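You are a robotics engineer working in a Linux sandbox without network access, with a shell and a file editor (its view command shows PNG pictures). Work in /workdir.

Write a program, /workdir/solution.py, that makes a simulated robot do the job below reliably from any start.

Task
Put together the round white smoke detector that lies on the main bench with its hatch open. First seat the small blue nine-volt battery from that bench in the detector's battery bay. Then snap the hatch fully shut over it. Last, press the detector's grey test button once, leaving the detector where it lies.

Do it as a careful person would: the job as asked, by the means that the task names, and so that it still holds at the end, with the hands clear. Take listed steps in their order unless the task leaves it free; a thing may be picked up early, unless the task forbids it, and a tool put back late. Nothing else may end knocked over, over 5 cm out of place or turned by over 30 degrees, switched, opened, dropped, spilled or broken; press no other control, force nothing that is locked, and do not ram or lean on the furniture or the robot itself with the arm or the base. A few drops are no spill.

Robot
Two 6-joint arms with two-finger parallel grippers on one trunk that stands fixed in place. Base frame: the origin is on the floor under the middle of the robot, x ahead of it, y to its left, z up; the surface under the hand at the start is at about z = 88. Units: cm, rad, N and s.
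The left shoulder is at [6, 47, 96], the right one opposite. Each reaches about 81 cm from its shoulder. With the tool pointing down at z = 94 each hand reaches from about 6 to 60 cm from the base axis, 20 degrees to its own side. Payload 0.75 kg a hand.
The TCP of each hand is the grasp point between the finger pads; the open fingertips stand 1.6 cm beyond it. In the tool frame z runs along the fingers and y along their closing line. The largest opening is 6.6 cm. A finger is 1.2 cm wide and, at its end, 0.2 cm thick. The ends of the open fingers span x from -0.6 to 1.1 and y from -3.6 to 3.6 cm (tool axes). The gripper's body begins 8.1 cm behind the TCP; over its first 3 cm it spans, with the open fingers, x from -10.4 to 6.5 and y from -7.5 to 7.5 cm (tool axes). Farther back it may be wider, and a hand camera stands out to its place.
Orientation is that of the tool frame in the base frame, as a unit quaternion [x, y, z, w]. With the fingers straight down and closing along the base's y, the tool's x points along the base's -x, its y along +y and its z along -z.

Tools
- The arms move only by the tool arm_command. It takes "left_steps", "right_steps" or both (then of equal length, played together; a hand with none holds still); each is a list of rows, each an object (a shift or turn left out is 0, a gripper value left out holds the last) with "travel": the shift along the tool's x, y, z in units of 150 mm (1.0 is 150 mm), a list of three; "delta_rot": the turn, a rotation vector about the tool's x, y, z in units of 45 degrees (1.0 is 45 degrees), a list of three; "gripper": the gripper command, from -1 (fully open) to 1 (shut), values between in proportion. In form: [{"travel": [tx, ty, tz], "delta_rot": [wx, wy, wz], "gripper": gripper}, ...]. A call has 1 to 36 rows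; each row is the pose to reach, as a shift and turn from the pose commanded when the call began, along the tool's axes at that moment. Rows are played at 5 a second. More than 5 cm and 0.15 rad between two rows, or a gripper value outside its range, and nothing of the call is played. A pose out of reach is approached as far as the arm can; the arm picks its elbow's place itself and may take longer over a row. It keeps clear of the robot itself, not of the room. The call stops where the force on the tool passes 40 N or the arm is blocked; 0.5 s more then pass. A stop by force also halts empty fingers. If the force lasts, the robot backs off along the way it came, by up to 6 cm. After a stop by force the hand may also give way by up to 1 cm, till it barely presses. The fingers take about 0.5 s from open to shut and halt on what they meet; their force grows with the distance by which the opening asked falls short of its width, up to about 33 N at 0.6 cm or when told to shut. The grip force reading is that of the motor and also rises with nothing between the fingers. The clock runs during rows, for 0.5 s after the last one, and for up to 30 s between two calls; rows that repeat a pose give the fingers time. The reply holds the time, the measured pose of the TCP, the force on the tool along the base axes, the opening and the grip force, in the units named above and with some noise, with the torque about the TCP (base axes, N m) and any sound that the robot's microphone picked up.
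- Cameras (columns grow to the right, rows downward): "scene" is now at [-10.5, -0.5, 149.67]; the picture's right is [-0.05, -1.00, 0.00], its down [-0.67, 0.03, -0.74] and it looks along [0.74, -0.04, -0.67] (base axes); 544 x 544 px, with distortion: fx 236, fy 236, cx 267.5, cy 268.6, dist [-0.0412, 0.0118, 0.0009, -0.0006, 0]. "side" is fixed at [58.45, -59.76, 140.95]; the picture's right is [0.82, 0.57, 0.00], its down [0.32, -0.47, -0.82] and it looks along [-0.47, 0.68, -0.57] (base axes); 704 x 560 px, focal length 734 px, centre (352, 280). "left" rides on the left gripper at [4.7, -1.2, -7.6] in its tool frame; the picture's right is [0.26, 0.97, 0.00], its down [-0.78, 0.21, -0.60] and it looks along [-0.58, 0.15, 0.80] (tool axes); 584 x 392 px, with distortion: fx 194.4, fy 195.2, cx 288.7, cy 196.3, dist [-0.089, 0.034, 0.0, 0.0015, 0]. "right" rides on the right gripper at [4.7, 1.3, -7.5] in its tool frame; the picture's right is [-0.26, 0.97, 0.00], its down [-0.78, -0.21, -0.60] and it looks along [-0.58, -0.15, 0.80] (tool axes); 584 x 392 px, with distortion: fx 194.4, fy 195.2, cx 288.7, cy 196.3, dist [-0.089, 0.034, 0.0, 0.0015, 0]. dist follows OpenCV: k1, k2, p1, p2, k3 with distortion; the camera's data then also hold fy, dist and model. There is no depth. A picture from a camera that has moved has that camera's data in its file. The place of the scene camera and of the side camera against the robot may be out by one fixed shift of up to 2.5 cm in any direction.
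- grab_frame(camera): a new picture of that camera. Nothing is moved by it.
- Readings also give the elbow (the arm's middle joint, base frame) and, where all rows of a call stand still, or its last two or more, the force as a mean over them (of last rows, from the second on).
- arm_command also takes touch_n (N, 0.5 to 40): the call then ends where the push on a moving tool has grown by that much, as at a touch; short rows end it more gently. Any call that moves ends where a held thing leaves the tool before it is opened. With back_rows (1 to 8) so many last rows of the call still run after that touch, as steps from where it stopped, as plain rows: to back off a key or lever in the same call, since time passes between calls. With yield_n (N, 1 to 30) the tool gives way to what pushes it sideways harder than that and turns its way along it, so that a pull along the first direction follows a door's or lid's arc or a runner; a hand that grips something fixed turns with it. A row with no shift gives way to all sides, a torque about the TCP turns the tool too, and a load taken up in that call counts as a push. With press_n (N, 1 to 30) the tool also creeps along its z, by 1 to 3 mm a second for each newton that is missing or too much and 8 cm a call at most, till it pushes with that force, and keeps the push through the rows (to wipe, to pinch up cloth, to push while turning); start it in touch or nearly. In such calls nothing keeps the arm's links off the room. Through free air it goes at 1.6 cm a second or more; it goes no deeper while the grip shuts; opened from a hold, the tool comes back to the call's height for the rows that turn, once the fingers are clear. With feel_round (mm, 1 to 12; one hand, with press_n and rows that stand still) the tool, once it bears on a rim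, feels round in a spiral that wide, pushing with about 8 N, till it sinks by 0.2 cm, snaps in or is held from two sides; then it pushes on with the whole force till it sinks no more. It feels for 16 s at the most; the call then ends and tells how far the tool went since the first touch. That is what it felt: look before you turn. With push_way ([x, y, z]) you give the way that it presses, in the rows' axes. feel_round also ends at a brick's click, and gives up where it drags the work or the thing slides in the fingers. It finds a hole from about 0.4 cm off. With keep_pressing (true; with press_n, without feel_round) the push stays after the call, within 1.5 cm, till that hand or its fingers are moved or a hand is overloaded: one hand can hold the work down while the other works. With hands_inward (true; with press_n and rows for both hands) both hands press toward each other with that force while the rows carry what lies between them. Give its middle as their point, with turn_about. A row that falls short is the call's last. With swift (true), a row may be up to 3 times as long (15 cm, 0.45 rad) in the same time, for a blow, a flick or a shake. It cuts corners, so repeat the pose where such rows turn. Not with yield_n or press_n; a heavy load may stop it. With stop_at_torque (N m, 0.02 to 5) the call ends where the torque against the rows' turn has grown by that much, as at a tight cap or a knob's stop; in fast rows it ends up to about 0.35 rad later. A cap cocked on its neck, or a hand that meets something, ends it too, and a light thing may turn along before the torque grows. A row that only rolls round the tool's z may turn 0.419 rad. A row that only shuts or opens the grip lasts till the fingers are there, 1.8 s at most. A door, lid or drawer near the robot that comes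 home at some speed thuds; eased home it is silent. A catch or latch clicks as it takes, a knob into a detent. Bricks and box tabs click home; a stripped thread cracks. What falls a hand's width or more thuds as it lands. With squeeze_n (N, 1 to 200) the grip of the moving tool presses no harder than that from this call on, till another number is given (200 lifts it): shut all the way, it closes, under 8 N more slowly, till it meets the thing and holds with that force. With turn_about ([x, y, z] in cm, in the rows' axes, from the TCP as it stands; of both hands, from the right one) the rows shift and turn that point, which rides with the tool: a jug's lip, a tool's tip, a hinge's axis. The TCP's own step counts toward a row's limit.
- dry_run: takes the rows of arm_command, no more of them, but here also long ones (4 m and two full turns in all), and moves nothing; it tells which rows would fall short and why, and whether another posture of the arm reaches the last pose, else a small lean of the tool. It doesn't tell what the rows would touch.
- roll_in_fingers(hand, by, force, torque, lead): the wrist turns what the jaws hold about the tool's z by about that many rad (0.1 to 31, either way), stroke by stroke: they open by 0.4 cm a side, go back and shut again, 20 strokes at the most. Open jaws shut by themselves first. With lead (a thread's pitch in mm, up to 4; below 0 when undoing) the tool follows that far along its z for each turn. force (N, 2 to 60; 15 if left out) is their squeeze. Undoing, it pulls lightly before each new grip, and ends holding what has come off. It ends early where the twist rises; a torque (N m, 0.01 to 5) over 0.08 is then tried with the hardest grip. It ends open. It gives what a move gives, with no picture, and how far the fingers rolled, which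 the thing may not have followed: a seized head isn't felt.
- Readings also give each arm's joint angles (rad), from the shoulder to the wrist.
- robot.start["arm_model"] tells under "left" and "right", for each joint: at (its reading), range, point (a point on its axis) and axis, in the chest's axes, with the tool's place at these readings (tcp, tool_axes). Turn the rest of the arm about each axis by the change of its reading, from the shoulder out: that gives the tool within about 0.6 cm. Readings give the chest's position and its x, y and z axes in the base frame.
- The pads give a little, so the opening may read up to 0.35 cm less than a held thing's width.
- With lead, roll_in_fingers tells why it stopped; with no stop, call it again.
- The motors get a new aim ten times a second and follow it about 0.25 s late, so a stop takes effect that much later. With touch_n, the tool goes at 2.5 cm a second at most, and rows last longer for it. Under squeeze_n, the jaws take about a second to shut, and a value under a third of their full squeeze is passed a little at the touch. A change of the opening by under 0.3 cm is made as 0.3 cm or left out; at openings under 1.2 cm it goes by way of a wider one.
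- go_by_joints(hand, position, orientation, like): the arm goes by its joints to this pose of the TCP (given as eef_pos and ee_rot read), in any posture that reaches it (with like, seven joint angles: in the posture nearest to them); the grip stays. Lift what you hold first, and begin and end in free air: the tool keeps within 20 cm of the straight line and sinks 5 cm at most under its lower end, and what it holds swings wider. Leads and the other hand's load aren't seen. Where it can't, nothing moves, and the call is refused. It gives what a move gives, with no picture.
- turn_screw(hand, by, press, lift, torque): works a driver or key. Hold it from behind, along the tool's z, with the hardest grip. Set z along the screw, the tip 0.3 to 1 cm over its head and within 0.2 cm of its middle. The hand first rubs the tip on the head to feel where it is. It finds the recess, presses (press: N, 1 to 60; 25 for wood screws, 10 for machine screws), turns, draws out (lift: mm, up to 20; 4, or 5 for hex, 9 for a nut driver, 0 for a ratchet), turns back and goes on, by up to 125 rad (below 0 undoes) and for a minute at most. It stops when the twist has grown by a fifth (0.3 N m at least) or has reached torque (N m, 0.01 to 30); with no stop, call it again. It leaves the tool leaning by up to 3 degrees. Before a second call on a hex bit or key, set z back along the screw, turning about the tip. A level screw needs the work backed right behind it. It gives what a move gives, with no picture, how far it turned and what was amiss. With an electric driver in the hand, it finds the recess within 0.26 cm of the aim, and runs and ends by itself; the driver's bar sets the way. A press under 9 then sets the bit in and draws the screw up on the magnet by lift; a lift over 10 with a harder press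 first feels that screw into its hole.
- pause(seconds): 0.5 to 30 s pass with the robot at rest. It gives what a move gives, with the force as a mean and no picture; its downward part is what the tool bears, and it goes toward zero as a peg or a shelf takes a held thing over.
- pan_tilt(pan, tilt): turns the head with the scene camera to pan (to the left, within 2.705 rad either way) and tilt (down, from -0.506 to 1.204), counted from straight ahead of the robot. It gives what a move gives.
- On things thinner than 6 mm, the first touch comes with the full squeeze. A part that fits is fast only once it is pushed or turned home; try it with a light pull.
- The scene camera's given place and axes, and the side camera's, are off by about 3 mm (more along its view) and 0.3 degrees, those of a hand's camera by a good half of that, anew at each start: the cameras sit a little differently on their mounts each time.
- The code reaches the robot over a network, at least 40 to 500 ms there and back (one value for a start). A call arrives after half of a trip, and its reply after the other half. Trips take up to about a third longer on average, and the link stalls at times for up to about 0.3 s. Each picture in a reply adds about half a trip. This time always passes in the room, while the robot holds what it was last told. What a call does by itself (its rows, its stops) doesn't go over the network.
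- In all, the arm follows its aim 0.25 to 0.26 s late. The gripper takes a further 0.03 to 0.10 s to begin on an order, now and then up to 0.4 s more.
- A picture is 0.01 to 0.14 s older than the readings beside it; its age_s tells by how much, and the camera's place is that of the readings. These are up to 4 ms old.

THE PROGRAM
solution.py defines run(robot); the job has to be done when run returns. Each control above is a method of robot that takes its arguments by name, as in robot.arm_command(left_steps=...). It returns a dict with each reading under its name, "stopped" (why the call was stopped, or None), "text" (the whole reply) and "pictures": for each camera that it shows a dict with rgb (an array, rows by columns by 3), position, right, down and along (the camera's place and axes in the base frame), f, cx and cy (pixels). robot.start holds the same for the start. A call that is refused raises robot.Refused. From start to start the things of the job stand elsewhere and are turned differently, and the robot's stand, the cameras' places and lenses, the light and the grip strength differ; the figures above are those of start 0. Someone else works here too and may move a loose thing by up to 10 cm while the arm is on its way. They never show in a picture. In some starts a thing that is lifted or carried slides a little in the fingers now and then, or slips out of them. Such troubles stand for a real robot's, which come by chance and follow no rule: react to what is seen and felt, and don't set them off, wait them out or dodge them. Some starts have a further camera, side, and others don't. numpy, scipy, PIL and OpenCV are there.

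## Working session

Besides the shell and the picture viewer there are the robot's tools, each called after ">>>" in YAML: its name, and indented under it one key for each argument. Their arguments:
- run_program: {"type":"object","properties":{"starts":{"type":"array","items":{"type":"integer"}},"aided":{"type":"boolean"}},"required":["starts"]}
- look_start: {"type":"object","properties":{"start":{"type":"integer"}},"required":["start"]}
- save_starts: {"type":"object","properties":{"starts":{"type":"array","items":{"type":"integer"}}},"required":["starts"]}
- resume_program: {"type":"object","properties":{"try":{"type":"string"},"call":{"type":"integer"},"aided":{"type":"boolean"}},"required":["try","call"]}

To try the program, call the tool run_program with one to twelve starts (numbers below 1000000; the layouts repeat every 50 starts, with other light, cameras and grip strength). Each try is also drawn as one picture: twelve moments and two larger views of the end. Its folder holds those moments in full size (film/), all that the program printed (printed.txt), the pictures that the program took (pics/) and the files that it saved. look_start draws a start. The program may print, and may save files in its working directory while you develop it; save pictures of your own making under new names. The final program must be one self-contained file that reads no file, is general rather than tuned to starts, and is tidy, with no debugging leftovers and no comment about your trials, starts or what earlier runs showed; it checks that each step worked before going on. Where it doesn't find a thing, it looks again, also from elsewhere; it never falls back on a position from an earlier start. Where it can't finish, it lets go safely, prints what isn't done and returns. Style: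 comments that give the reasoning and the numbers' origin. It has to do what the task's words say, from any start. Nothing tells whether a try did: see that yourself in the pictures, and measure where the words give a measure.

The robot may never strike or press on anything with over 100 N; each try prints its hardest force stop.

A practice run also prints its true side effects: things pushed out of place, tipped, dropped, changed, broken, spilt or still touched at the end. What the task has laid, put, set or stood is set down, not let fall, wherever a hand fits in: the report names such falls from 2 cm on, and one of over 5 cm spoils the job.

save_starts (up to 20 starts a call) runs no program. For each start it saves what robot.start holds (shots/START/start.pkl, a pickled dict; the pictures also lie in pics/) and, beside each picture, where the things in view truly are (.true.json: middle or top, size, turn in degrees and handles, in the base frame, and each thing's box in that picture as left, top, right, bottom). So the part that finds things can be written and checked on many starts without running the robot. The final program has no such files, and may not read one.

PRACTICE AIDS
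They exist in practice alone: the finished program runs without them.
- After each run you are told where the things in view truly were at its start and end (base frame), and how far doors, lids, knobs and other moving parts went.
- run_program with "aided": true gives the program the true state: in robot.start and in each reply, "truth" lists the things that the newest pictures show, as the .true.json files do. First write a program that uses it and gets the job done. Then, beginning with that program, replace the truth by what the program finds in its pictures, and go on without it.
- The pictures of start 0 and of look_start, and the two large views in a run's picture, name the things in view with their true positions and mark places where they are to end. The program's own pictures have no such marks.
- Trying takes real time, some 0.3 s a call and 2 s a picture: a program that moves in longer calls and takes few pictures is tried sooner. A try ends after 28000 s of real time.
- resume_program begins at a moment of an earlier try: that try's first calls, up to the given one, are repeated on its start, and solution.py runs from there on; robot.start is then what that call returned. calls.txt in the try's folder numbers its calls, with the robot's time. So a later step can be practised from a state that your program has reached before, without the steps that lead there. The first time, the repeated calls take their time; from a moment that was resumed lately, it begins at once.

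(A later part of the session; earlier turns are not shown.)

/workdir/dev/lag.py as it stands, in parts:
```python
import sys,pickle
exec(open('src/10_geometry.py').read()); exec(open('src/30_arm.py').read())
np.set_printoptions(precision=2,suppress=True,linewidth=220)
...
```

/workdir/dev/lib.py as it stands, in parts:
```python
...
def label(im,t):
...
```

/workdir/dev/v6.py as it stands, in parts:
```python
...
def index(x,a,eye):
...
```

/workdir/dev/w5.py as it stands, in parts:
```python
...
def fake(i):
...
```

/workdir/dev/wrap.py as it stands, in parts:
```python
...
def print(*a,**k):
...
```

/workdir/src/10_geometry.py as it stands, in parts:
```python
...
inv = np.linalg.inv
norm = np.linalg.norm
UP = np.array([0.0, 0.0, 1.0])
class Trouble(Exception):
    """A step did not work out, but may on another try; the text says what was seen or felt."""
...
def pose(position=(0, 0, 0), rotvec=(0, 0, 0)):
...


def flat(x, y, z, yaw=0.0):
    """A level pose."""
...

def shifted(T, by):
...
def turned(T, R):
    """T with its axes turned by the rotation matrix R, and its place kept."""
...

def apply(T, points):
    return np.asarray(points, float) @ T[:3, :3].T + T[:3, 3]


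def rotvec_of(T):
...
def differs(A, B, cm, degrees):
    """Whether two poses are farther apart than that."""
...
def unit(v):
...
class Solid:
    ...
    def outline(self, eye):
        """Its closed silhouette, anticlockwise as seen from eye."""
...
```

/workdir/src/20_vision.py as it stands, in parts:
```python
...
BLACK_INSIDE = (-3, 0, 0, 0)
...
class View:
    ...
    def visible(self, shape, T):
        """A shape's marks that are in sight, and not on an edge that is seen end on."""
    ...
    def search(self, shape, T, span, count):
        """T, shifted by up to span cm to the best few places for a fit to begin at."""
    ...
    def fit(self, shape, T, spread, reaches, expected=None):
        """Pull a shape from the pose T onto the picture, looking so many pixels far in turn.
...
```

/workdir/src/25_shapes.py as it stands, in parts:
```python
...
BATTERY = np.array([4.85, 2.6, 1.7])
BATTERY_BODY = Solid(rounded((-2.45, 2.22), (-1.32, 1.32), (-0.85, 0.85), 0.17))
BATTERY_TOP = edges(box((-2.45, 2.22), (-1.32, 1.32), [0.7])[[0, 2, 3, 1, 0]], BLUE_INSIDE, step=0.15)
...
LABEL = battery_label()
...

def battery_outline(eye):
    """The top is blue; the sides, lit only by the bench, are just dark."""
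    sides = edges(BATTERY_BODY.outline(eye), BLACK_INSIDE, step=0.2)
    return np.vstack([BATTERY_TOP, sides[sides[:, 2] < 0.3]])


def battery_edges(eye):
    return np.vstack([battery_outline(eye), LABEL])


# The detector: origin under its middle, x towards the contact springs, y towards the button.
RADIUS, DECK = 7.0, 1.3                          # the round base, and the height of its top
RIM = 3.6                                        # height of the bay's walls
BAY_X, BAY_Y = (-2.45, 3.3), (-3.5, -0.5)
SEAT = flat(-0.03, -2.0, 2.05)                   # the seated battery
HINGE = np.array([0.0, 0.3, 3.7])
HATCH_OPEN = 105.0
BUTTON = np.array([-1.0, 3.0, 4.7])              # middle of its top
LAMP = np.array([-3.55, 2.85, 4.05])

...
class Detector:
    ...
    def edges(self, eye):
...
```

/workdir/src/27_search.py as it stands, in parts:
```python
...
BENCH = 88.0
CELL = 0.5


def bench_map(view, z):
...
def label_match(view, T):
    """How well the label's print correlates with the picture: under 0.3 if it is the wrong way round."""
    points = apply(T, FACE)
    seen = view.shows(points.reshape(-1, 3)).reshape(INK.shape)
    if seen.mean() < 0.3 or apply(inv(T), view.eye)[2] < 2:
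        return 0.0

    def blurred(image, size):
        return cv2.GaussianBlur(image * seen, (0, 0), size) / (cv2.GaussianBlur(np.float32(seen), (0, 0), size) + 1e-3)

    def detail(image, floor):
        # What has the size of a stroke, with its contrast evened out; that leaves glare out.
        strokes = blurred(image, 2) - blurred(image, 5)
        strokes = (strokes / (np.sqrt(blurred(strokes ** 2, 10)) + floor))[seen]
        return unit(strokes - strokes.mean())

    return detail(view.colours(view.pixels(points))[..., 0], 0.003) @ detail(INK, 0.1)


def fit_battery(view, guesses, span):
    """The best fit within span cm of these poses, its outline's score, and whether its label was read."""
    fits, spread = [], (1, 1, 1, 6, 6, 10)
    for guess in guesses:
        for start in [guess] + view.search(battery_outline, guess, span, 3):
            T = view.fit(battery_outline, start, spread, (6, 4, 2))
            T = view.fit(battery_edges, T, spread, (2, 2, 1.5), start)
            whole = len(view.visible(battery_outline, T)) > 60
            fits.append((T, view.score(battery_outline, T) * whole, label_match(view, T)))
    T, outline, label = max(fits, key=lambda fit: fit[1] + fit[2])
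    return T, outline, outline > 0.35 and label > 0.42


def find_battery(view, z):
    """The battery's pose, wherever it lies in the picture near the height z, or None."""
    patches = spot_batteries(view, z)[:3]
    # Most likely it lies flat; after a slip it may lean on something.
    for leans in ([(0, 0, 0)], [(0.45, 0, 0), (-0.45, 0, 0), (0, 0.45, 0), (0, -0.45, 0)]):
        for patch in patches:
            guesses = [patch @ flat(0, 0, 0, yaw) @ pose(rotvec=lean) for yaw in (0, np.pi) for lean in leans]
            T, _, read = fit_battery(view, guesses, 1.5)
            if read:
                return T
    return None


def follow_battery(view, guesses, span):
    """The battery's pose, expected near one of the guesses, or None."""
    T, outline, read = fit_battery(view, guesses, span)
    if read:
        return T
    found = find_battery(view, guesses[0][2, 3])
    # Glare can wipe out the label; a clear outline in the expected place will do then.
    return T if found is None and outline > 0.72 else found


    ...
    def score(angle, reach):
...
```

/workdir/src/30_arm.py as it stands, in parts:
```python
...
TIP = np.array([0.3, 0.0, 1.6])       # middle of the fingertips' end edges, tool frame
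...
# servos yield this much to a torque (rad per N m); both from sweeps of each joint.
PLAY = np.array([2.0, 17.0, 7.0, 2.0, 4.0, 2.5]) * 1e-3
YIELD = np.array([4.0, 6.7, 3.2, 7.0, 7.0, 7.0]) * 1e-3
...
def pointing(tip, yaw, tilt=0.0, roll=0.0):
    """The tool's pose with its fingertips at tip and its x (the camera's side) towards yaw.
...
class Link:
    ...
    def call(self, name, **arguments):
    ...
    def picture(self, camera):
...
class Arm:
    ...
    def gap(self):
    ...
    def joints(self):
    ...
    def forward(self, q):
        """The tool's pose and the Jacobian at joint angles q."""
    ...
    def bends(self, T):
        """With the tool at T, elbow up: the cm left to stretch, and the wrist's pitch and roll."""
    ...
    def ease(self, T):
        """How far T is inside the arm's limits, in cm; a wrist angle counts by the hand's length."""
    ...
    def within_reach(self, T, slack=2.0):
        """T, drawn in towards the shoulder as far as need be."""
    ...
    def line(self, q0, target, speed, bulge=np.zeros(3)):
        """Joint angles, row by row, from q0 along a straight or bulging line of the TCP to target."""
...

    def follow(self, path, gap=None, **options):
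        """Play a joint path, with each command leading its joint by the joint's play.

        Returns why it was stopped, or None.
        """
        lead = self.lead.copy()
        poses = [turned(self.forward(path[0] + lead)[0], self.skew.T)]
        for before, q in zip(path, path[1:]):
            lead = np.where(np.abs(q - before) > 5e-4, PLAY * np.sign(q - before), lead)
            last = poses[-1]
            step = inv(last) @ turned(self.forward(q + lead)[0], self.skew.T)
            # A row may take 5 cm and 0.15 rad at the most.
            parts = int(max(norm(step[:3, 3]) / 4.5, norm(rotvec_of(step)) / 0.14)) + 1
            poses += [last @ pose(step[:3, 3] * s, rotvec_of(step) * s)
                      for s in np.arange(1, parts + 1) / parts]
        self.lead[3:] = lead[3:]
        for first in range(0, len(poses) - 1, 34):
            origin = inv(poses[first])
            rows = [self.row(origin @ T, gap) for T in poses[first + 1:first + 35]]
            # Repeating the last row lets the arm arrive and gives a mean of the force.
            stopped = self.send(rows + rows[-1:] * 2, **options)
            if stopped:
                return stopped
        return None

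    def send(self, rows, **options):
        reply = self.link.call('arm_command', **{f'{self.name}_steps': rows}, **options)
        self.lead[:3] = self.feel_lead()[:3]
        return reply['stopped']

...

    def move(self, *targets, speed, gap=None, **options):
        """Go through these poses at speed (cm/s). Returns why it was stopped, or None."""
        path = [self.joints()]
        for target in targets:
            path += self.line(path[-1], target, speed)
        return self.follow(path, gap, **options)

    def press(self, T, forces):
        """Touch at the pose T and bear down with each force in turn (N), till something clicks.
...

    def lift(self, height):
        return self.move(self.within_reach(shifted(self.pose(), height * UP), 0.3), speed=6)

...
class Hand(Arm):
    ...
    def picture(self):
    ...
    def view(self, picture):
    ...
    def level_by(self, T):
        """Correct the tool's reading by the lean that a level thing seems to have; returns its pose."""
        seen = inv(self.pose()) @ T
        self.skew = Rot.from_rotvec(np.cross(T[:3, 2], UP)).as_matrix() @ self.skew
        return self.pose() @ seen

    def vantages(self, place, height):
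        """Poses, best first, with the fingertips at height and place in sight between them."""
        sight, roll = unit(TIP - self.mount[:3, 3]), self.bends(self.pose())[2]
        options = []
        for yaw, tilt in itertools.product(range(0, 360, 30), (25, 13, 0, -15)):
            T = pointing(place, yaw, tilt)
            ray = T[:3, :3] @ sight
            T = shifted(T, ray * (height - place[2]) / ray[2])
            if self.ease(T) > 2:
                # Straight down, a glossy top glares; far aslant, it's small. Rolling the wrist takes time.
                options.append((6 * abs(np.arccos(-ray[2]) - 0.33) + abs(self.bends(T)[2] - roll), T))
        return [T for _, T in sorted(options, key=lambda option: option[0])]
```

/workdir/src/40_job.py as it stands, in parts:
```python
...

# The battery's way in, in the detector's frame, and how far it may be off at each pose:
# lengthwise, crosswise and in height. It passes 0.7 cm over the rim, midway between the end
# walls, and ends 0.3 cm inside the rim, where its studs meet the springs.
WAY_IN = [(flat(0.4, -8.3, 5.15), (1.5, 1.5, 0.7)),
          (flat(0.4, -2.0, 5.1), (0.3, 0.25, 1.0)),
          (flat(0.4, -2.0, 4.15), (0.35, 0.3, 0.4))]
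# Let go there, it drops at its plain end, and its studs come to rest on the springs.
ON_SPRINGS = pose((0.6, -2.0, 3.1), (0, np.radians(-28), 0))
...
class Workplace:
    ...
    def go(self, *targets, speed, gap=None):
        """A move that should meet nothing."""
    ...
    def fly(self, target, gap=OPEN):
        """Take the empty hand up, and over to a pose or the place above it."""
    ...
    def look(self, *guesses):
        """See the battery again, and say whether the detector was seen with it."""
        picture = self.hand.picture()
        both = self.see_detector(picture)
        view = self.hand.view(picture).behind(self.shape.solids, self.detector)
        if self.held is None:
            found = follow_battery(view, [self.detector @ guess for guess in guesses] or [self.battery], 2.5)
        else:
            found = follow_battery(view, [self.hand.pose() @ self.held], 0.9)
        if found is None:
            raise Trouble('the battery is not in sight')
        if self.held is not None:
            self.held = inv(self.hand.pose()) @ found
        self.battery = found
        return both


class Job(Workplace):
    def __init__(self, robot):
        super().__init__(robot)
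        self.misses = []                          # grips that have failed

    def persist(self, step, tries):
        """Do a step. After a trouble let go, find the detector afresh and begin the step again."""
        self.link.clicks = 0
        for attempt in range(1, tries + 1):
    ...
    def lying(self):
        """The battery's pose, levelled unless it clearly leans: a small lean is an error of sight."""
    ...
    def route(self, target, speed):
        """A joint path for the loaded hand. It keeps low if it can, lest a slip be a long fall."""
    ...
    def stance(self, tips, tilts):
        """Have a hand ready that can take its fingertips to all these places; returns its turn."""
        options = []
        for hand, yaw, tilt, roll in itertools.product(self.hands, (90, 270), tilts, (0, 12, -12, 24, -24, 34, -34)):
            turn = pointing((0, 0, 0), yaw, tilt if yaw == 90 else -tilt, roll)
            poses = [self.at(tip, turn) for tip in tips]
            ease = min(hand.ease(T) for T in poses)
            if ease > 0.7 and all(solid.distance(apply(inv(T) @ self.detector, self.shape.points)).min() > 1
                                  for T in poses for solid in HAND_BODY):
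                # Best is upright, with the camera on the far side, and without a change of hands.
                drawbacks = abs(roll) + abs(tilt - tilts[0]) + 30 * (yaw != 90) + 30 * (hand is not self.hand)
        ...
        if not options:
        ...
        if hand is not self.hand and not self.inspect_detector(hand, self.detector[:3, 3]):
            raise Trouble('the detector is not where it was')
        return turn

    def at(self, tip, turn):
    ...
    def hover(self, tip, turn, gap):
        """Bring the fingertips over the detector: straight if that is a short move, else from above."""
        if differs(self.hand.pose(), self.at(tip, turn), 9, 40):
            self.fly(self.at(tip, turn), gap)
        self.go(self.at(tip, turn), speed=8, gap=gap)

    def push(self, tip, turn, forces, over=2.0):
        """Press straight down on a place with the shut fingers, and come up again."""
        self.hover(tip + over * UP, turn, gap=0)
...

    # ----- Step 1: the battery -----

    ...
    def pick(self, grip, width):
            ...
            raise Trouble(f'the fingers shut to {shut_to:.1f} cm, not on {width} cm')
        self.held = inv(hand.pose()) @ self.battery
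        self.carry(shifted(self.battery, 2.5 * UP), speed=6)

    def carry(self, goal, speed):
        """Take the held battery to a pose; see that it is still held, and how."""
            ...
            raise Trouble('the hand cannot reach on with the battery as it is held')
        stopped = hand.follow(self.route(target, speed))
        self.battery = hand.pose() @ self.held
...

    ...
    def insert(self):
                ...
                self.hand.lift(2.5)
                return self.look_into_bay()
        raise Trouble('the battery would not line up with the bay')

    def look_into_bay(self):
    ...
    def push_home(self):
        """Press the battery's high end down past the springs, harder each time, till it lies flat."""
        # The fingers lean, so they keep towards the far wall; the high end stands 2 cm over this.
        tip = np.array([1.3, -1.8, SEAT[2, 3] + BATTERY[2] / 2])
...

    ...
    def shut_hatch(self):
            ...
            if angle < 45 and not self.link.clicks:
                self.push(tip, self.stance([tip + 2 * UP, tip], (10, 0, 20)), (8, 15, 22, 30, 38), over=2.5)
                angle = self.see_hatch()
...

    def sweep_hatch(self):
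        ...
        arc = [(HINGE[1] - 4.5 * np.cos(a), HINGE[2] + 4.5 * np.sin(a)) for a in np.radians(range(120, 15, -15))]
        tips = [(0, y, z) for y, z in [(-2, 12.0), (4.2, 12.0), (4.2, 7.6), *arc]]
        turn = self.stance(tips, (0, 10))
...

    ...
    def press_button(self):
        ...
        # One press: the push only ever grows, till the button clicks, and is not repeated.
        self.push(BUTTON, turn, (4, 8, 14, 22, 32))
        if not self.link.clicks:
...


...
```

```bash
cd /workdir && python3 - <<'EOF'
def sub(f,a,b):
    s=open(f).read(); assert s.count(a)==1,(f,a,s.count(a)); open(f,'w').write(s.replace(a,b))
def between(f,a,b,new):
    s=open(f).read(); i=s.index(a); j=s.index(b,i); open(f,'w').write(s[:i]+new+s[j:])
g='src/10_geometry.py'
sub(g,'''def apply(T, points):''','''def tipping(a, b):
    """The rotation matrix that takes the unit vector a to b, which is near it."""
    return Rot.from_rotvec(np.cross(a, b)).as_matrix()


def apply(T, points):''')
s='src/25_shapes.py'
between(s,'def battery_outline(eye):','# The detector: origin','''def battery_outline(eye):
    """The top is blue; the sides, lit only by the bench, are just dark."""
    sides = edges(BATTERY_BODY.outline(eye), BLACK_INSIDE, step=0.2)
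    return np.vstack([BATTERY_TOP, sides[sides[:, 2] < 0.3]])


def battery_top(eye):
    return BATTERY_TOP


def battery_print(eye):
    return LABEL


def battery_face(eye):
    return np.vstack([BATTERY_TOP, LABEL])


''')
s='src/27_search.py'
between(s,'def fit_battery','def find_battery','''def fit_battery(view, guesses, span):
    """The best fit within span cm of these poses, with its scores for outline and label.

    Only the top is used: in the bay, the dark gaps would be taken for the dark sides.
    """
    fits, spread = [], (1, 1, 1, 6, 6, 10)
    for guess in guesses:
        for start in [guess] + view.search(battery_top, guess, span, 3):
            rough = view.fit(battery_top, start, spread, (6, 4, 2))
            # A highlight on the rounded edge can mislead the outline, so the print gets a try too.
            for T in (rough, view.fit(battery_print, rough, spread, (4, 3, 2), start)):
                T = view.fit(battery_face, T, spread, (2, 1.5, 1.5), start)
                whole = len(view.visible(battery_top, T)) > 50
                fits.append((T, view.score(battery_top, T) * whole, label_match(view, T)))
    return max(fits, key=lambda fit: fit[1] / 2 + fit[2])


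''')
sub(s,'''            T, _, read = fit_battery(view, guesses, 1.5)
            if read:
''','''            T, outline, label = fit_battery(view, guesses, 1.5)
            if outline > 0.4 and label > READ:
''')
sub(s,'''    T, outline, read = fit_battery(view, guesses, span)
    if read:
''','''    T, outline, label = fit_battery(view, guesses, span)
    if outline > 0.4 and label > READ:
''')
sub(s,'''    return T if found is None and outline > 0.72 else found''','''    return T if found is None and outline > 0.8 and label > 0.2 else found''')
sub(s,'''CELL = 0.5
''','''CELL = 0.5
READ = 0.42                           # the label correlates by 0.45 to 0.9, or under 0.3 the wrong way round
''')
sub(s,'''    """How well the label's print correlates with the picture: under 0.3 if it is the wrong way round."""''','''    """How well the label's print correlates with the picture."""''')

r='src/30_arm.py'
sub(r,'PLAY = np.array([2.0, 17.0, 7.0, 2.0, 4.0, 2.5]) * 1e-3','PLAY = np.array([1.6, 17.0, 5.5, 2.0, 4.0, 2.5]) * 1e-3')
between(r,'    def follow(self','    def send(self','''    def commands(self, path):
        """The commands for a joint path, each leading its joint by the joint's play."""
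        commands = [path[0] + self.lead]
        for before, q in zip(path, path[1:]):
            self.lead = np.where(np.abs(q - before) > 5e-4, PLAY * np.sign(q - before), self.lead)
            commands.append(q + self.lead)
        return commands

    def play(self, commands, gap=None):
        """Play joint commands, of which the first stands now. Returns why it was stopped, or None."""
        poses = [turned(self.forward(commands[0])[0], self.skew.T)]
        for q in commands[1:]:
            last = poses[-1]
            step = inv(last) @ turned(self.forward(q)[0], self.skew.T)
            # A row may take 5 cm and 0.15 rad at the most.
            parts = int(max(norm(step[:3, 3]) / 4.5, norm(rotvec_of(step)) / 0.14)) + 1
            poses += [last @ pose(step[:3, 3] * s, rotvec_of(step) * s)
                      for s in np.arange(1, parts + 1) / parts]
        for first in range(0, len(poses) - 1, 34):
            origin = inv(poses[first])
            rows = [self.row(origin @ T, gap) for T in poses[first + 1:first + 35]]
            # Repeating the last row lets the arm arrive and gives a mean of the force.
            stopped = self.send(rows + rows[-1:] * 2)
            if stopped:
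                return stopped
        return None

''')
sub(r,'''    def send(self, rows, **options):
        reply = self.link.call('arm_command', **{f'{self.name}_steps': rows}, **options)''','''    def send(self, rows):
        reply = self.link.call('arm_command', **{f'{self.name}_steps': rows})''')
sub(r,'''    def move(self, *targets, speed, gap=None, **options):''','''    def move(self, *targets, speed, gap=None):''')
sub(r,'''        return self.follow(path, gap, **options)''','''        return self.play(self.commands(path), gap)''')
between(r,'''        path = [self.joints()]
        path += self.line(path[0], T, speed=2.5)''','    def lift(','''        start = self.joints()
        path = [start] + self.line(start, T, speed=2.5)
        commands, jacobian = self.commands(path), self.forward(path[-1])[1]
        give = -YIELD * (jacobian[2] + np.cross(jacobian[3:].T, T[:3, :3] @ TIP)[:, 2]) / 100
        for before, force in zip((0, *forces), forces):
            # About 5 N go into the shoulder's friction.
            commands += [path[-1] + give * (share + 5) for share in np.linspace(before, force, 4)[1:]]
            self.lead = commands[-1] - path[-1]
            if self.play(commands) or self.link.clicks:
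                return
            commands = commands[-1:]

''')
sub(r,'''Rot.from_rotvec(np.cross(T[:3, 2], UP)).as_matrix() @ self.skew''','''tipping(T[:3, 2], UP) @ self.skew''')
between(r,'''        for yaw, tilt in itertools.product(range(0, 360, 30)''','''        return [T for _, T in sorted(options''','''        for yaw, tilt in itertools.product(range(0, 360, 20), (42, 25, 10, -10)):
            T = pointing(place, yaw, tilt)
            ray = T[:3, :3] @ sight
            T = shifted(T, ray * (height - place[2]) / ray[2])
            # The picture is wide enough for a hand that falls up to 8 cm short.
            near = self.within_reach(T, 2.5)
            short = norm(near[:3, 3] - T[:3, 3])
            if short < 8 and self.ease(near) > 2:
                # Straight down, a glossy top glares; far aslant, it's small. Rolling the wrist takes time.
                slant = abs(np.arccos(-ray[2]) - 0.3)
                options.append((6 * slant + short + abs(self.bends(near)[2] - roll), near))
''')
j='src/40_job.py'
sub(j,'hand.follow(self.route(target, speed))','hand.play(hand.commands(self.route(target, speed)))')
between(j,'''        if self.held is None:
            found = follow_battery''','''class Job(''','''        if self.held is None:
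            found = follow_battery(view, [self.detector @ guess for guess in guesses] or [self.battery], 2.5)
            if found is None:
                raise Trouble('the battery is not in sight')
        else:
            expected = self.hand.pose() @ self.held
            found = follow_battery(view, [expected], 0.9)
            if found is None:
                return False
            # Seen face on, its lean is good to 3 degrees only: a small change counts by a third.
            if not differs(found, expected, 0.5, 7):
                found = turned(found, tipping(found[:3, 2], unit(found[:3, 2] + 2 * expected[:3, 2])))
            self.held = inv(self.hand.pose()) @ found
        self.battery = found
        return both


''')
sub(j,'self.held = inv(hand.pose()) @ self.battery\n        self.carry(shifted(self.battery, 2.5 * UP), speed=6)','self.held = inv(hand.pose()) @ self.lying()\n        self.carry(shifted(self.lying(), 2.5 * UP), speed=6)')
between(j,"# The battery's way in","# Let go there",'''# The battery's way in, in the detector's frame, and how far it may be off at each pose:
# lengthwise, crosswise and in height. It passes 0.7 cm over the rim and ends 0.4 cm inside it,
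# with its plain end 0.3 cm from the wall and its studs over the springs' slopes.
WAY_IN = [(flat(0.3, -8.3, 5.15), (1.5, 1.5, 0.7)),
          (flat(0.3, -2.0, 5.1), (0.27, 0.25, 0.7)),
          (flat(0.3, -2.0, 4.05), (0.35, 0.3, 0.4))]
''')
sub(j,'''                raise Trouble('the detector is not where it was')
            if stage == len''','''                raise Trouble('the battery and the detector are not both in sight')
            if stage == len''')
between(j,'    def push(self','    # ----- Step 1','''    def push(self, tip, turn, forces, back=2 * UP):
        """Come from back of a place, press down on it with the shut fingers, and come up again."""
        self.hover(tip + back, turn, gap=0)
        self.hand.press(self.at(tip, turn), forces)
        self.hand.move(self.at(tip + back, turn), speed=5)

''')
sub(j,'''        """Bring the fingertips over the detector: straight if that is a short move, else from above."""
        if differs(self.hand.pose(), self.at(tip, turn), 9, 40):
            self.fly(self.at(tip, turn), gap)
        self.go(self.at(tip, turn), speed=8, gap=gap)
''','''        """Bring the fingertips over the detector: straight if that is a short move, else from above."""
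        target = self.at(tip, turn)
        if differs(self.hand.pose(), target, 9, 45):
            self.fly(target, gap)
        if differs(self.hand.pose(), target, 0.2, 3) or abs(self.hand.gap() - gap) > 0.3:
            self.go(target, speed=8, gap=gap)
''')
between(j,'        # The fingers lean, so they keep','            self.look_into_bay()','''        # The fingers lean, so they keep towards the far wall. They meet the high end 1.7 cm
        # over this place, and their slanting way draws the battery back off the springs.
        tip, back = np.array([0.9, -1.8, SEAT[2, 3] + BATTERY[2] / 2]), np.array([1.2, 0, 3.0])
        for force in (6, 14, 22, 30):
            self.push(tip, self.stance([tip + back, tip], (22, 30)), [force], back)
''')
sub(j,'(8, 15, 22, 30, 38), over=2.5)','(6, 12, 19, 26, 34))')
sub(j,'''(4.2, 7.6), *arc]]''','''(4.2, 7.6), *arc, (-3, 9.0)]]''')
sub(j,'(4, 8, 14, 22, 32)','(3, 7, 13, 21, 32)')
EOF
cat > dev/w7.py <<'EOF'
exec(open('/workdir/dev/w5.py').read().split("if __name__")[0])
j,s=fake(0)
for h in j.hands:
  print(h.name)
  for x in (20,30,40,45,55):
    row=[]
    for y in (-45,-30,-15,0,10,15,25):
        V=h.vantages(np.array([x,y,91.]),102)
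        row.append('%2d'%len(V)+('(t%2.0f)'%np.degrees(np.arcsin(V[0][2,0])) if V else '     '))
    print(x,*row)
EOF
python3 dev/w7.py; dev/build.sh
```

```text
left
20  0       1(t42) 18(t42) 58(t10) 63(t42) 64(t42) 65(t42)
30  0       0      16(t42) 51(t42) 59(t10) 63(t42) 63(t10)
40  0       0       4(t42) 42(t42) 56(t42) 57(t10) 63(t42)
45  0       0       3(t42) 23(t42) 51(t42) 55(t42) 59(t10)
55  0       0       2(t42) 12(t42) 21(t42) 39(t42) 51(t42)
right
20 65(t42) 69(t42) 64(t10) 57(t10) 37(t42) 18(t42)  3(t42)
30 67(t42) 65(t10) 63(t10) 51(t42) 21(t42) 16(t42)  4(t42)
40 63(t10) 63(t10) 57(t10) 40(t42) 13(t42)  4(t42)  0     
45 63(t10) 58(t10) 55(t42) 26(t42)  9(t42)  3(t42)  0     
55 56(t10) 52(t42) 38(t42) 12(t42)  4(t42)  2(t42)  0     
1520 solution.py
```

```bash
cd /workdir && ls && ls dev src && wc -l src/* && cat dev/build.sh && cat src/10_geometry.py src/20_vision.py
```

```text
dev
pics
runs
shots
solution.py
src
src_v1
start0
dev:
P.pkl
R1.pkl
R2.pkl
R3.pkl
TT.pkl
Ts.pkl
Y1.pkl
Y6.pkl
a.png
b.png
ba.py
ba2.py
base0.py
build.sh
c.png
calls.py
crops.py
geo.py
kin.py
lag.py
lib.py
logger.py
mkset.py
pl.sh
ref.pkl
set1.pkl
set2.pkl
sheet.py
show.py
summ.py
t10.py
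t11.py
t12.py
t8.py
v1.py
v2.py
v3.py
v4.py
v5.py
v6.py
v7.py
w1.py
w2.py
w3.py
w4.py
w5.py
w6.py
w7.py
wrap.py
x1.py
x10.py
x11.py
x12.py
x2.py
x3.py
x4.py
x5.py
x6.py
x7.py
x8.py
x9.py
y1.py
y2.py
y3.py
y4.py
y5.py
y6.py
y7.py

src:
10_geometry.py
20_vision.py
25_shapes.py
27_search.py
30_arm.py
40_job.py
  138 src/10_geometry.py
  177 src/20_vision.py
  147 src/25_shapes.py
  176 src/27_search.py
  277 src/30_arm.py
  550 src/40_job.py
 1465 total
#!/bin/bash
cd /workdir; if [ "$1" = final ]; then cat src/*.py > solution.py; else cat src/*.py dev/wrap.py $1 > solution.py; fi; python3 -c "import solution"; wc -l solution.py
import contextlib
import copy
import functools
import itertools

import cv2
import numpy as np
from scipy.spatial import ConvexHull
from scipy.spatial.transform import Rotation as Rot

inv = np.linalg.inv
norm = np.linalg.norm
UP = np.array([0.0, 0.0, 1.0])


class Trouble(Exception):
    """A step did not work out, but may on another try; the text says what was seen or felt."""


class Impasse(Exception):
    """A step did not work out, and trying again would not help."""


# ---------------------------------------------------------------------------
# Poses are 4 x 4 matrices, in cm.
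# ---------------------------------------------------------------------------

def pose(position=(0, 0, 0), rotvec=(0, 0, 0)):
    T = np.eye(4)
    T[:3, :3] = Rot.from_rotvec(rotvec).as_matrix()
    T[:3, 3] = position
    return T


def flat(x, y, z, yaw=0.0):
    """A level pose."""
    return pose((x, y, z), (0, 0, yaw))


def shifted(T, by):
    return pose(by) @ T


def turned(T, R):
    """T with its axes turned by the rotation matrix R, and its place kept."""
    T = T.copy()
    T[:3, :3] = R @ T[:3, :3]
    return T


def tipping(a, b):
    """The rotation matrix that takes the unit vector a to b, which is near it."""
    return Rot.from_rotvec(np.cross(a, b)).as_matrix()


def apply(T, points):
    return np.asarray(points, float) @ T[:3, :3].T + T[:3, 3]


def rotvec_of(T):
    return Rot.from_matrix(T[:3, :3]).as_rotvec()


def yaw_of(T):
    return np.arctan2(T[1, 0], T[0, 0])


def lean_of(T):
    """Degrees between a pose's z and the vertical."""
    return np.degrees(np.arccos(np.clip(T[2, 2], -1, 1)))


def levelled(T, z):
    return flat(T[0, 3], T[1, 3], z, yaw_of(T))


def differs(A, B, cm, degrees):
    """Whether two poses are farther apart than that."""
    return norm(A[:3, 3] - B[:3, 3]) > cm or np.degrees(norm(rotvec_of(inv(A) @ B))) > degrees


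def unit(v):
    return v / np.maximum(norm(v, axis=-1, keepdims=True), 1e-9)


def wrapped(angle):
    return (angle + np.pi) % (2 * np.pi) - np.pi


def circle(x, y, z, radius, count=24):
    angles = np.linspace(0, 2 * np.pi, count + 1)
    return np.column_stack([x + radius * np.cos(angles), y + radius * np.sin(angles), np.full(count + 1, z)])


def box(xs, ys, zs):
    return np.array([(x, y, z) for x in xs for y in ys for z in zs], float)


def rounded(xs, ys, zs, radius):
    """The corners of a box with rounded edges."""
    core = box(*[(low + radius, high - radius) for low, high in (xs, ys, zs)])
    return (core[:, None] + radius * unit(box(*[(-1, 0, 1)] * 3))).reshape(-1, 3)


class Solid:
    """A convex body."""

    def __init__(self, corners, planes=None):
        self.corners = corners
        self.planes = np.unique(ConvexHull(corners).equations.round(6), axis=0) if planes is None else planes

    def moved(self, T):
        return Solid(apply(T, self.corners), self.planes @ inv(T))

    def distance(self, points):
        """How far points lie outside it, at the least."""
        return (points @ self.planes[:, :3].T + self.planes[:, 3]).max(-1)

    def outline(self, eye):
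        """Its closed silhouette, anticlockwise as seen from eye."""
        rays = self.corners - eye
        along = unit(rays.mean(0))
        across = unit(np.cross(along, (0.6, 0.8, 0.01)))
        seen = rays @ np.column_stack([across, np.cross(across, along)]) / (rays @ along)[:, None]
        order = ConvexHull(seen).vertices
        return self.corners[np.r_[order, order[0]]]

    def hides(self, points, eye):
        """Which points lie behind it, by more than the 0.25 cm that its own edges may."""
        rays = points - eye
        rate = rays @ self.planes[:, :3].T
        cut = -(self.planes @ np.r_[eye, 1]) / np.where(np.abs(rate) < 1e-9, 1e-9, rate)
        enter, leave = np.where(rate < 0, cut, 0).max(1), np.where(rate < 0, 1, cut).min(1)
        return enter < np.minimum(leave, 1 - 0.25 / norm(rays, axis=1))


def hidden(points, eye, solids):
    return np.any([np.zeros(len(points), bool)] + [solid.hides(points, eye) for solid in solids], axis=0)


# ---------------------------------------------------------------------------
# Seeing: the edges of a shape are laid over a picture and pulled onto the
# picture's edges. As the shape's size is known, that also gives its distance.
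# ---------------------------------------------------------------------------

# Kinds of edge, as weights on four measures taken across it in log brightness: grey step,
# its size, step towards blue, and ridge. They are scaled so that a clear edge scores 1.
# 'Inside' is the left of an edge's direction, as the camera sees it.
DARK_INSIDE = (-12, 0, 0, 0)
BLACK_INSIDE = (-3, 0, 0, 0)
BLUE_INSIDE = (0, 0, 8, 0)
WHITE_INSIDE = (0, 0, 20, 0)
ANY_EDGE = (0, 10, 10, 0)
DARK_LINE = (0, 0, 0, -16)
BRIGHT_LINE = (0, 0, 0, 30)


def edges(path, kind, width=0.0, step=0.3):
    """Samples along a line of points: rows of place, direction, kind and line width."""
    path, rows = np.asarray(path, float), []
    for a, b in zip(path, path[1:]):
        count = round(norm(b - a) / step)
        rows += [np.r_[a + (b - a) * (i + 0.5) / count, unit(b - a), kind, width] for i in range(count)]
    return np.reshape(rows, (-1, 11))


def camera_pose(picture):
    axes = np.column_stack([picture['right'], picture['down'], picture['along']])
    return pose(picture['position'], Rot.from_matrix(axes).as_rotvec())


class View:
    """A picture taken from the pose T, with the solids known to stand in its way."""

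    def __init__(self, picture, T, solids=()):
        self.T, self.eye, self.solids = T, T[:3, 3], list(solids)
        self.focal = np.array([picture['f'], picture.get('fy', picture['f'])])
        self.centre = np.array([picture['cx'], picture['cy']])
        self.dist = np.array(picture.get('dist', np.zeros(5)), float)
        self.size = np.array(picture['rgb'].shape[1::-1])
        # In log brightness, a shadow or a colour cast leaves the steps as they are.
        light = np.log(cv2.GaussianBlur(picture['rgb'].astype(np.float32), (0, 0), 0.6) + 20)
        self.layers = np.dstack([light.mean(2), light[..., 2] - light[..., 0]])

    def behind(self, solids, T):
        """The same view, with these solids at the pose T in its way as well."""
        view = copy.copy(self)
        view.solids = self.solids + [solid.moved(T) for solid in solids]
        return view

    def pixels(self, points):
        local = (points - self.eye) @ self.T[:3, :3]
        x, y = np.moveaxis(np.clip(local[..., :2] / np.maximum(local[..., 2:], 0.1), -3, 3), -1, 0)
        k1, k2, p1, p2, k3 = self.dist
        r = x * x + y * y
        radial = 1 + r * (k1 + r * (k2 + r * k3))
        bent = np.stack([x * radial + 2 * p1 * x * y + p2 * (r + 2 * x * x),
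                         y * radial + 2 * p2 * x * y + p1 * (r + 2 * y * y)], -1)
        return bent * self.focal + self.centre

    def on_plane(self, pixels, z):
        """Where the rays through these pixels meet the level z."""
        bent = ((pixels - self.centre) / self.focal).reshape(-1, 1, 2)
        rays = np.insert(cv2.undistortPoints(bent, np.eye(3), self.dist)[:, 0], 2, 1, axis=1) @ self.T[:3, :3].T
        return self.eye + rays * ((z - self.eye[2]) / np.minimum(rays[:, 2], -1e-3))[:, None]

    def shows(self, points):
        pixels = self.pixels(points)
        inside = ((pixels > 4) & (pixels < self.size - 5)).all(-1)
        return inside & ~hidden(points, self.eye, self.solids)

    def colours(self, pixels):
        """Greyness and blueness at a two-dimensional array of pixels."""
        return cv2.remap(self.layers, pixels.astype(np.float32), None, cv2.INTER_LINEAR,
                         borderMode=cv2.BORDER_REPLICATE)

    def project(self, T, marks):
        """The marks' places in the room, and their places, directions and normals in the picture."""
        points, ways = apply(T, marks[:, :3]), marks[:, 3:6] @ T[:3, :3].T
        at = self.pixels(points)
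        along = unit(self.pixels(points + 0.02 * ways) - at)
        return points, at, along, along[:, ::-1] * (1, -1)

    def match(self, T, marks, reach):
        """For each mark: its normal in the picture, where its edge is, and how clear that is."""
        points, at, along, normal = self.project(T, marks)
        half = np.maximum(marks[:, 10] * self.focal[0] / norm(points - self.eye, axis=1), 1.3)
        offsets = np.arange(-reach - 0.5, reach + 0.6, 0.5)

        def profile(side):
            line = at[:, None] + normal[:, None] * (offsets + side * half[:, None])[..., None]
            return np.mean([self.colours(line + k * along[:, None]) for k in (-1, 0, 1)], axis=0)

        outside, middle, inside = profile(-1), profile(0), profile(1)
        step, ridge = inside - outside, middle - (inside + outside) / 2
        measures = np.stack([step[..., 0], np.abs(step[..., 0]), step[..., 1], ridge[..., 0]], -1)
        response = np.einsum('nsk,nk->ns', measures, marks[:, 6:10])
        before, here, after = response[:, :-2], response[:, 1:-1], response[:, 2:]
        peak = (here > before) & (here >= after)
        # An edge farther off has to be much stronger than a near one to count.
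        strength = np.maximum(here, 0) * peak
        best = np.argmax(np.log1p(strength) * (1 - 0.6 * (offsets[1:-1] / reach) ** 2), axis=1)
        pick = np.arange(len(marks)), best
        bend = np.minimum((before - 2 * here + after)[pick], -1e-6)
        offset = offsets[best + 1] + 0.25 * np.clip((before - after)[pick] / bend, -1, 1)
        return normal, at + normal * offset[:, None], np.tanh(strength[pick])

    def visible(self, shape, T):
        """A shape's marks that are in sight, and not on an edge that is seen end on."""
        eye = apply(inv(T), self.eye)
        marks = shape(eye)
        across = np.abs((unit(marks[:, :3] - eye) * marks[:, 3:6]).sum(1)) < 0.9
        return marks[across & self.shows(apply(T, marks[:, :3]))]

    def score(self, shape, T, reach=1.0):
        """The share of a shape's visible edges that the picture bears out."""
        marks = self.visible(shape, T)
        return self.match(T, marks, reach)[2].sum() / max(len(marks), 30) if len(marks) else 0.0

    def search(self, shape, T, span, count):
        """T, shifted by up to span cm to the best few places for a fit to begin at."""
        marks = shape(apply(inv(T), self.eye))
        marks = marks[marks[:, 9] == 0][::2]
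        points, _, _, normal = self.project(T, marks)
        shifts = box(*[np.linspace(-span, span, 13)] * 3)
        at = self.pixels(points + shifts[:, None])
        # Colours are compared a grid step apart, so that no edge falls between two shifts.
        apart = np.maximum(span / 12 * self.focal[0] / norm(points - self.eye, axis=1), 1.5)
        inside, outside = (np.float32(at + side * normal * apart[:, None]) for side in (1, -1))
        grey, blue = np.moveaxis(self.colours(inside) - self.colours(outside), -1, 0)
        clear = np.tanh(np.maximum(grey * marks[:, 6] + np.abs(grey) * marks[:, 7] + blue * marks[:, 8], 0))
        free = self.free()
        seen = cv2.remap(free, inside, None, cv2.INTER_NEAREST) & cv2.remap(free, outside, None, cv2.INTER_NEAREST)
        votes = ((clear - 0.5) * seen).sum(1)
        best = []
        for _ in range(count):
            best.append(shifts[np.argmax(votes)])
            votes[norm(shifts - best[-1], axis=1) < span / 3] = -np.inf
        return [shifted(T, shift) for shift in best]

    def free(self):
        """Which pixels no solid covers."""
        free = np.ones(self.size[::-1], np.uint8)
        for solid in self.solids:
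            outline = edges(solid.outline(self.eye), ANY_EDGE, step=0.1)[:, :3]
            cv2.fillPoly(free, [self.pixels(outline).round().astype(np.int32)], 0)
        return free

    def fit(self, shape, T, spread, reaches, expected=None):
        """Pull a shape from the pose T onto the picture, looking so many pixels far in turn.

        spread says how far the pose may be from the expected one: in cm along, and in
        degrees about, that pose's own axes.
        """
        expected = T if expected is None else expected
        stiffness = 1 / np.r_[spread[:3], np.radians(spread[3:])] ** 2
        nudges = [pose(d[:3], d[3:]) for d in 1e-4 * np.eye(6)]
        for reach in reaches:
            marks = self.visible(shape, T)
            if len(marks) < 12:
                break
            normal, found, clear = self.match(T, marks, reach)

            def misses(T):
                return ((self.pixels(apply(T, marks[:, :3])) - found) * normal).sum(1)

            J = np.column_stack([(misses(T @ nudge) - misses(T)) / 1e-4 for nudge in nudges])
            for tolerance in np.array([1.0, 0.5, 0.3, 0.3]) * reach:
                miss, off = misses(T), inv(expected) @ T
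                # Neighbouring marks err together, so each counts as good to 1 px at best.
                weight = clear ** 2 / (1 + (miss / tolerance) ** 2) ** 2 / max(1.0, reach / 3) ** 2
                step = -np.linalg.solve(J.T * weight @ J + np.diag(stiffness),
                                        J.T * weight @ miss + stiffness * np.r_[off[:3, 3], rotvec_of(off)])
                T = T @ pose(step[:3], step[3:])
        return T
```

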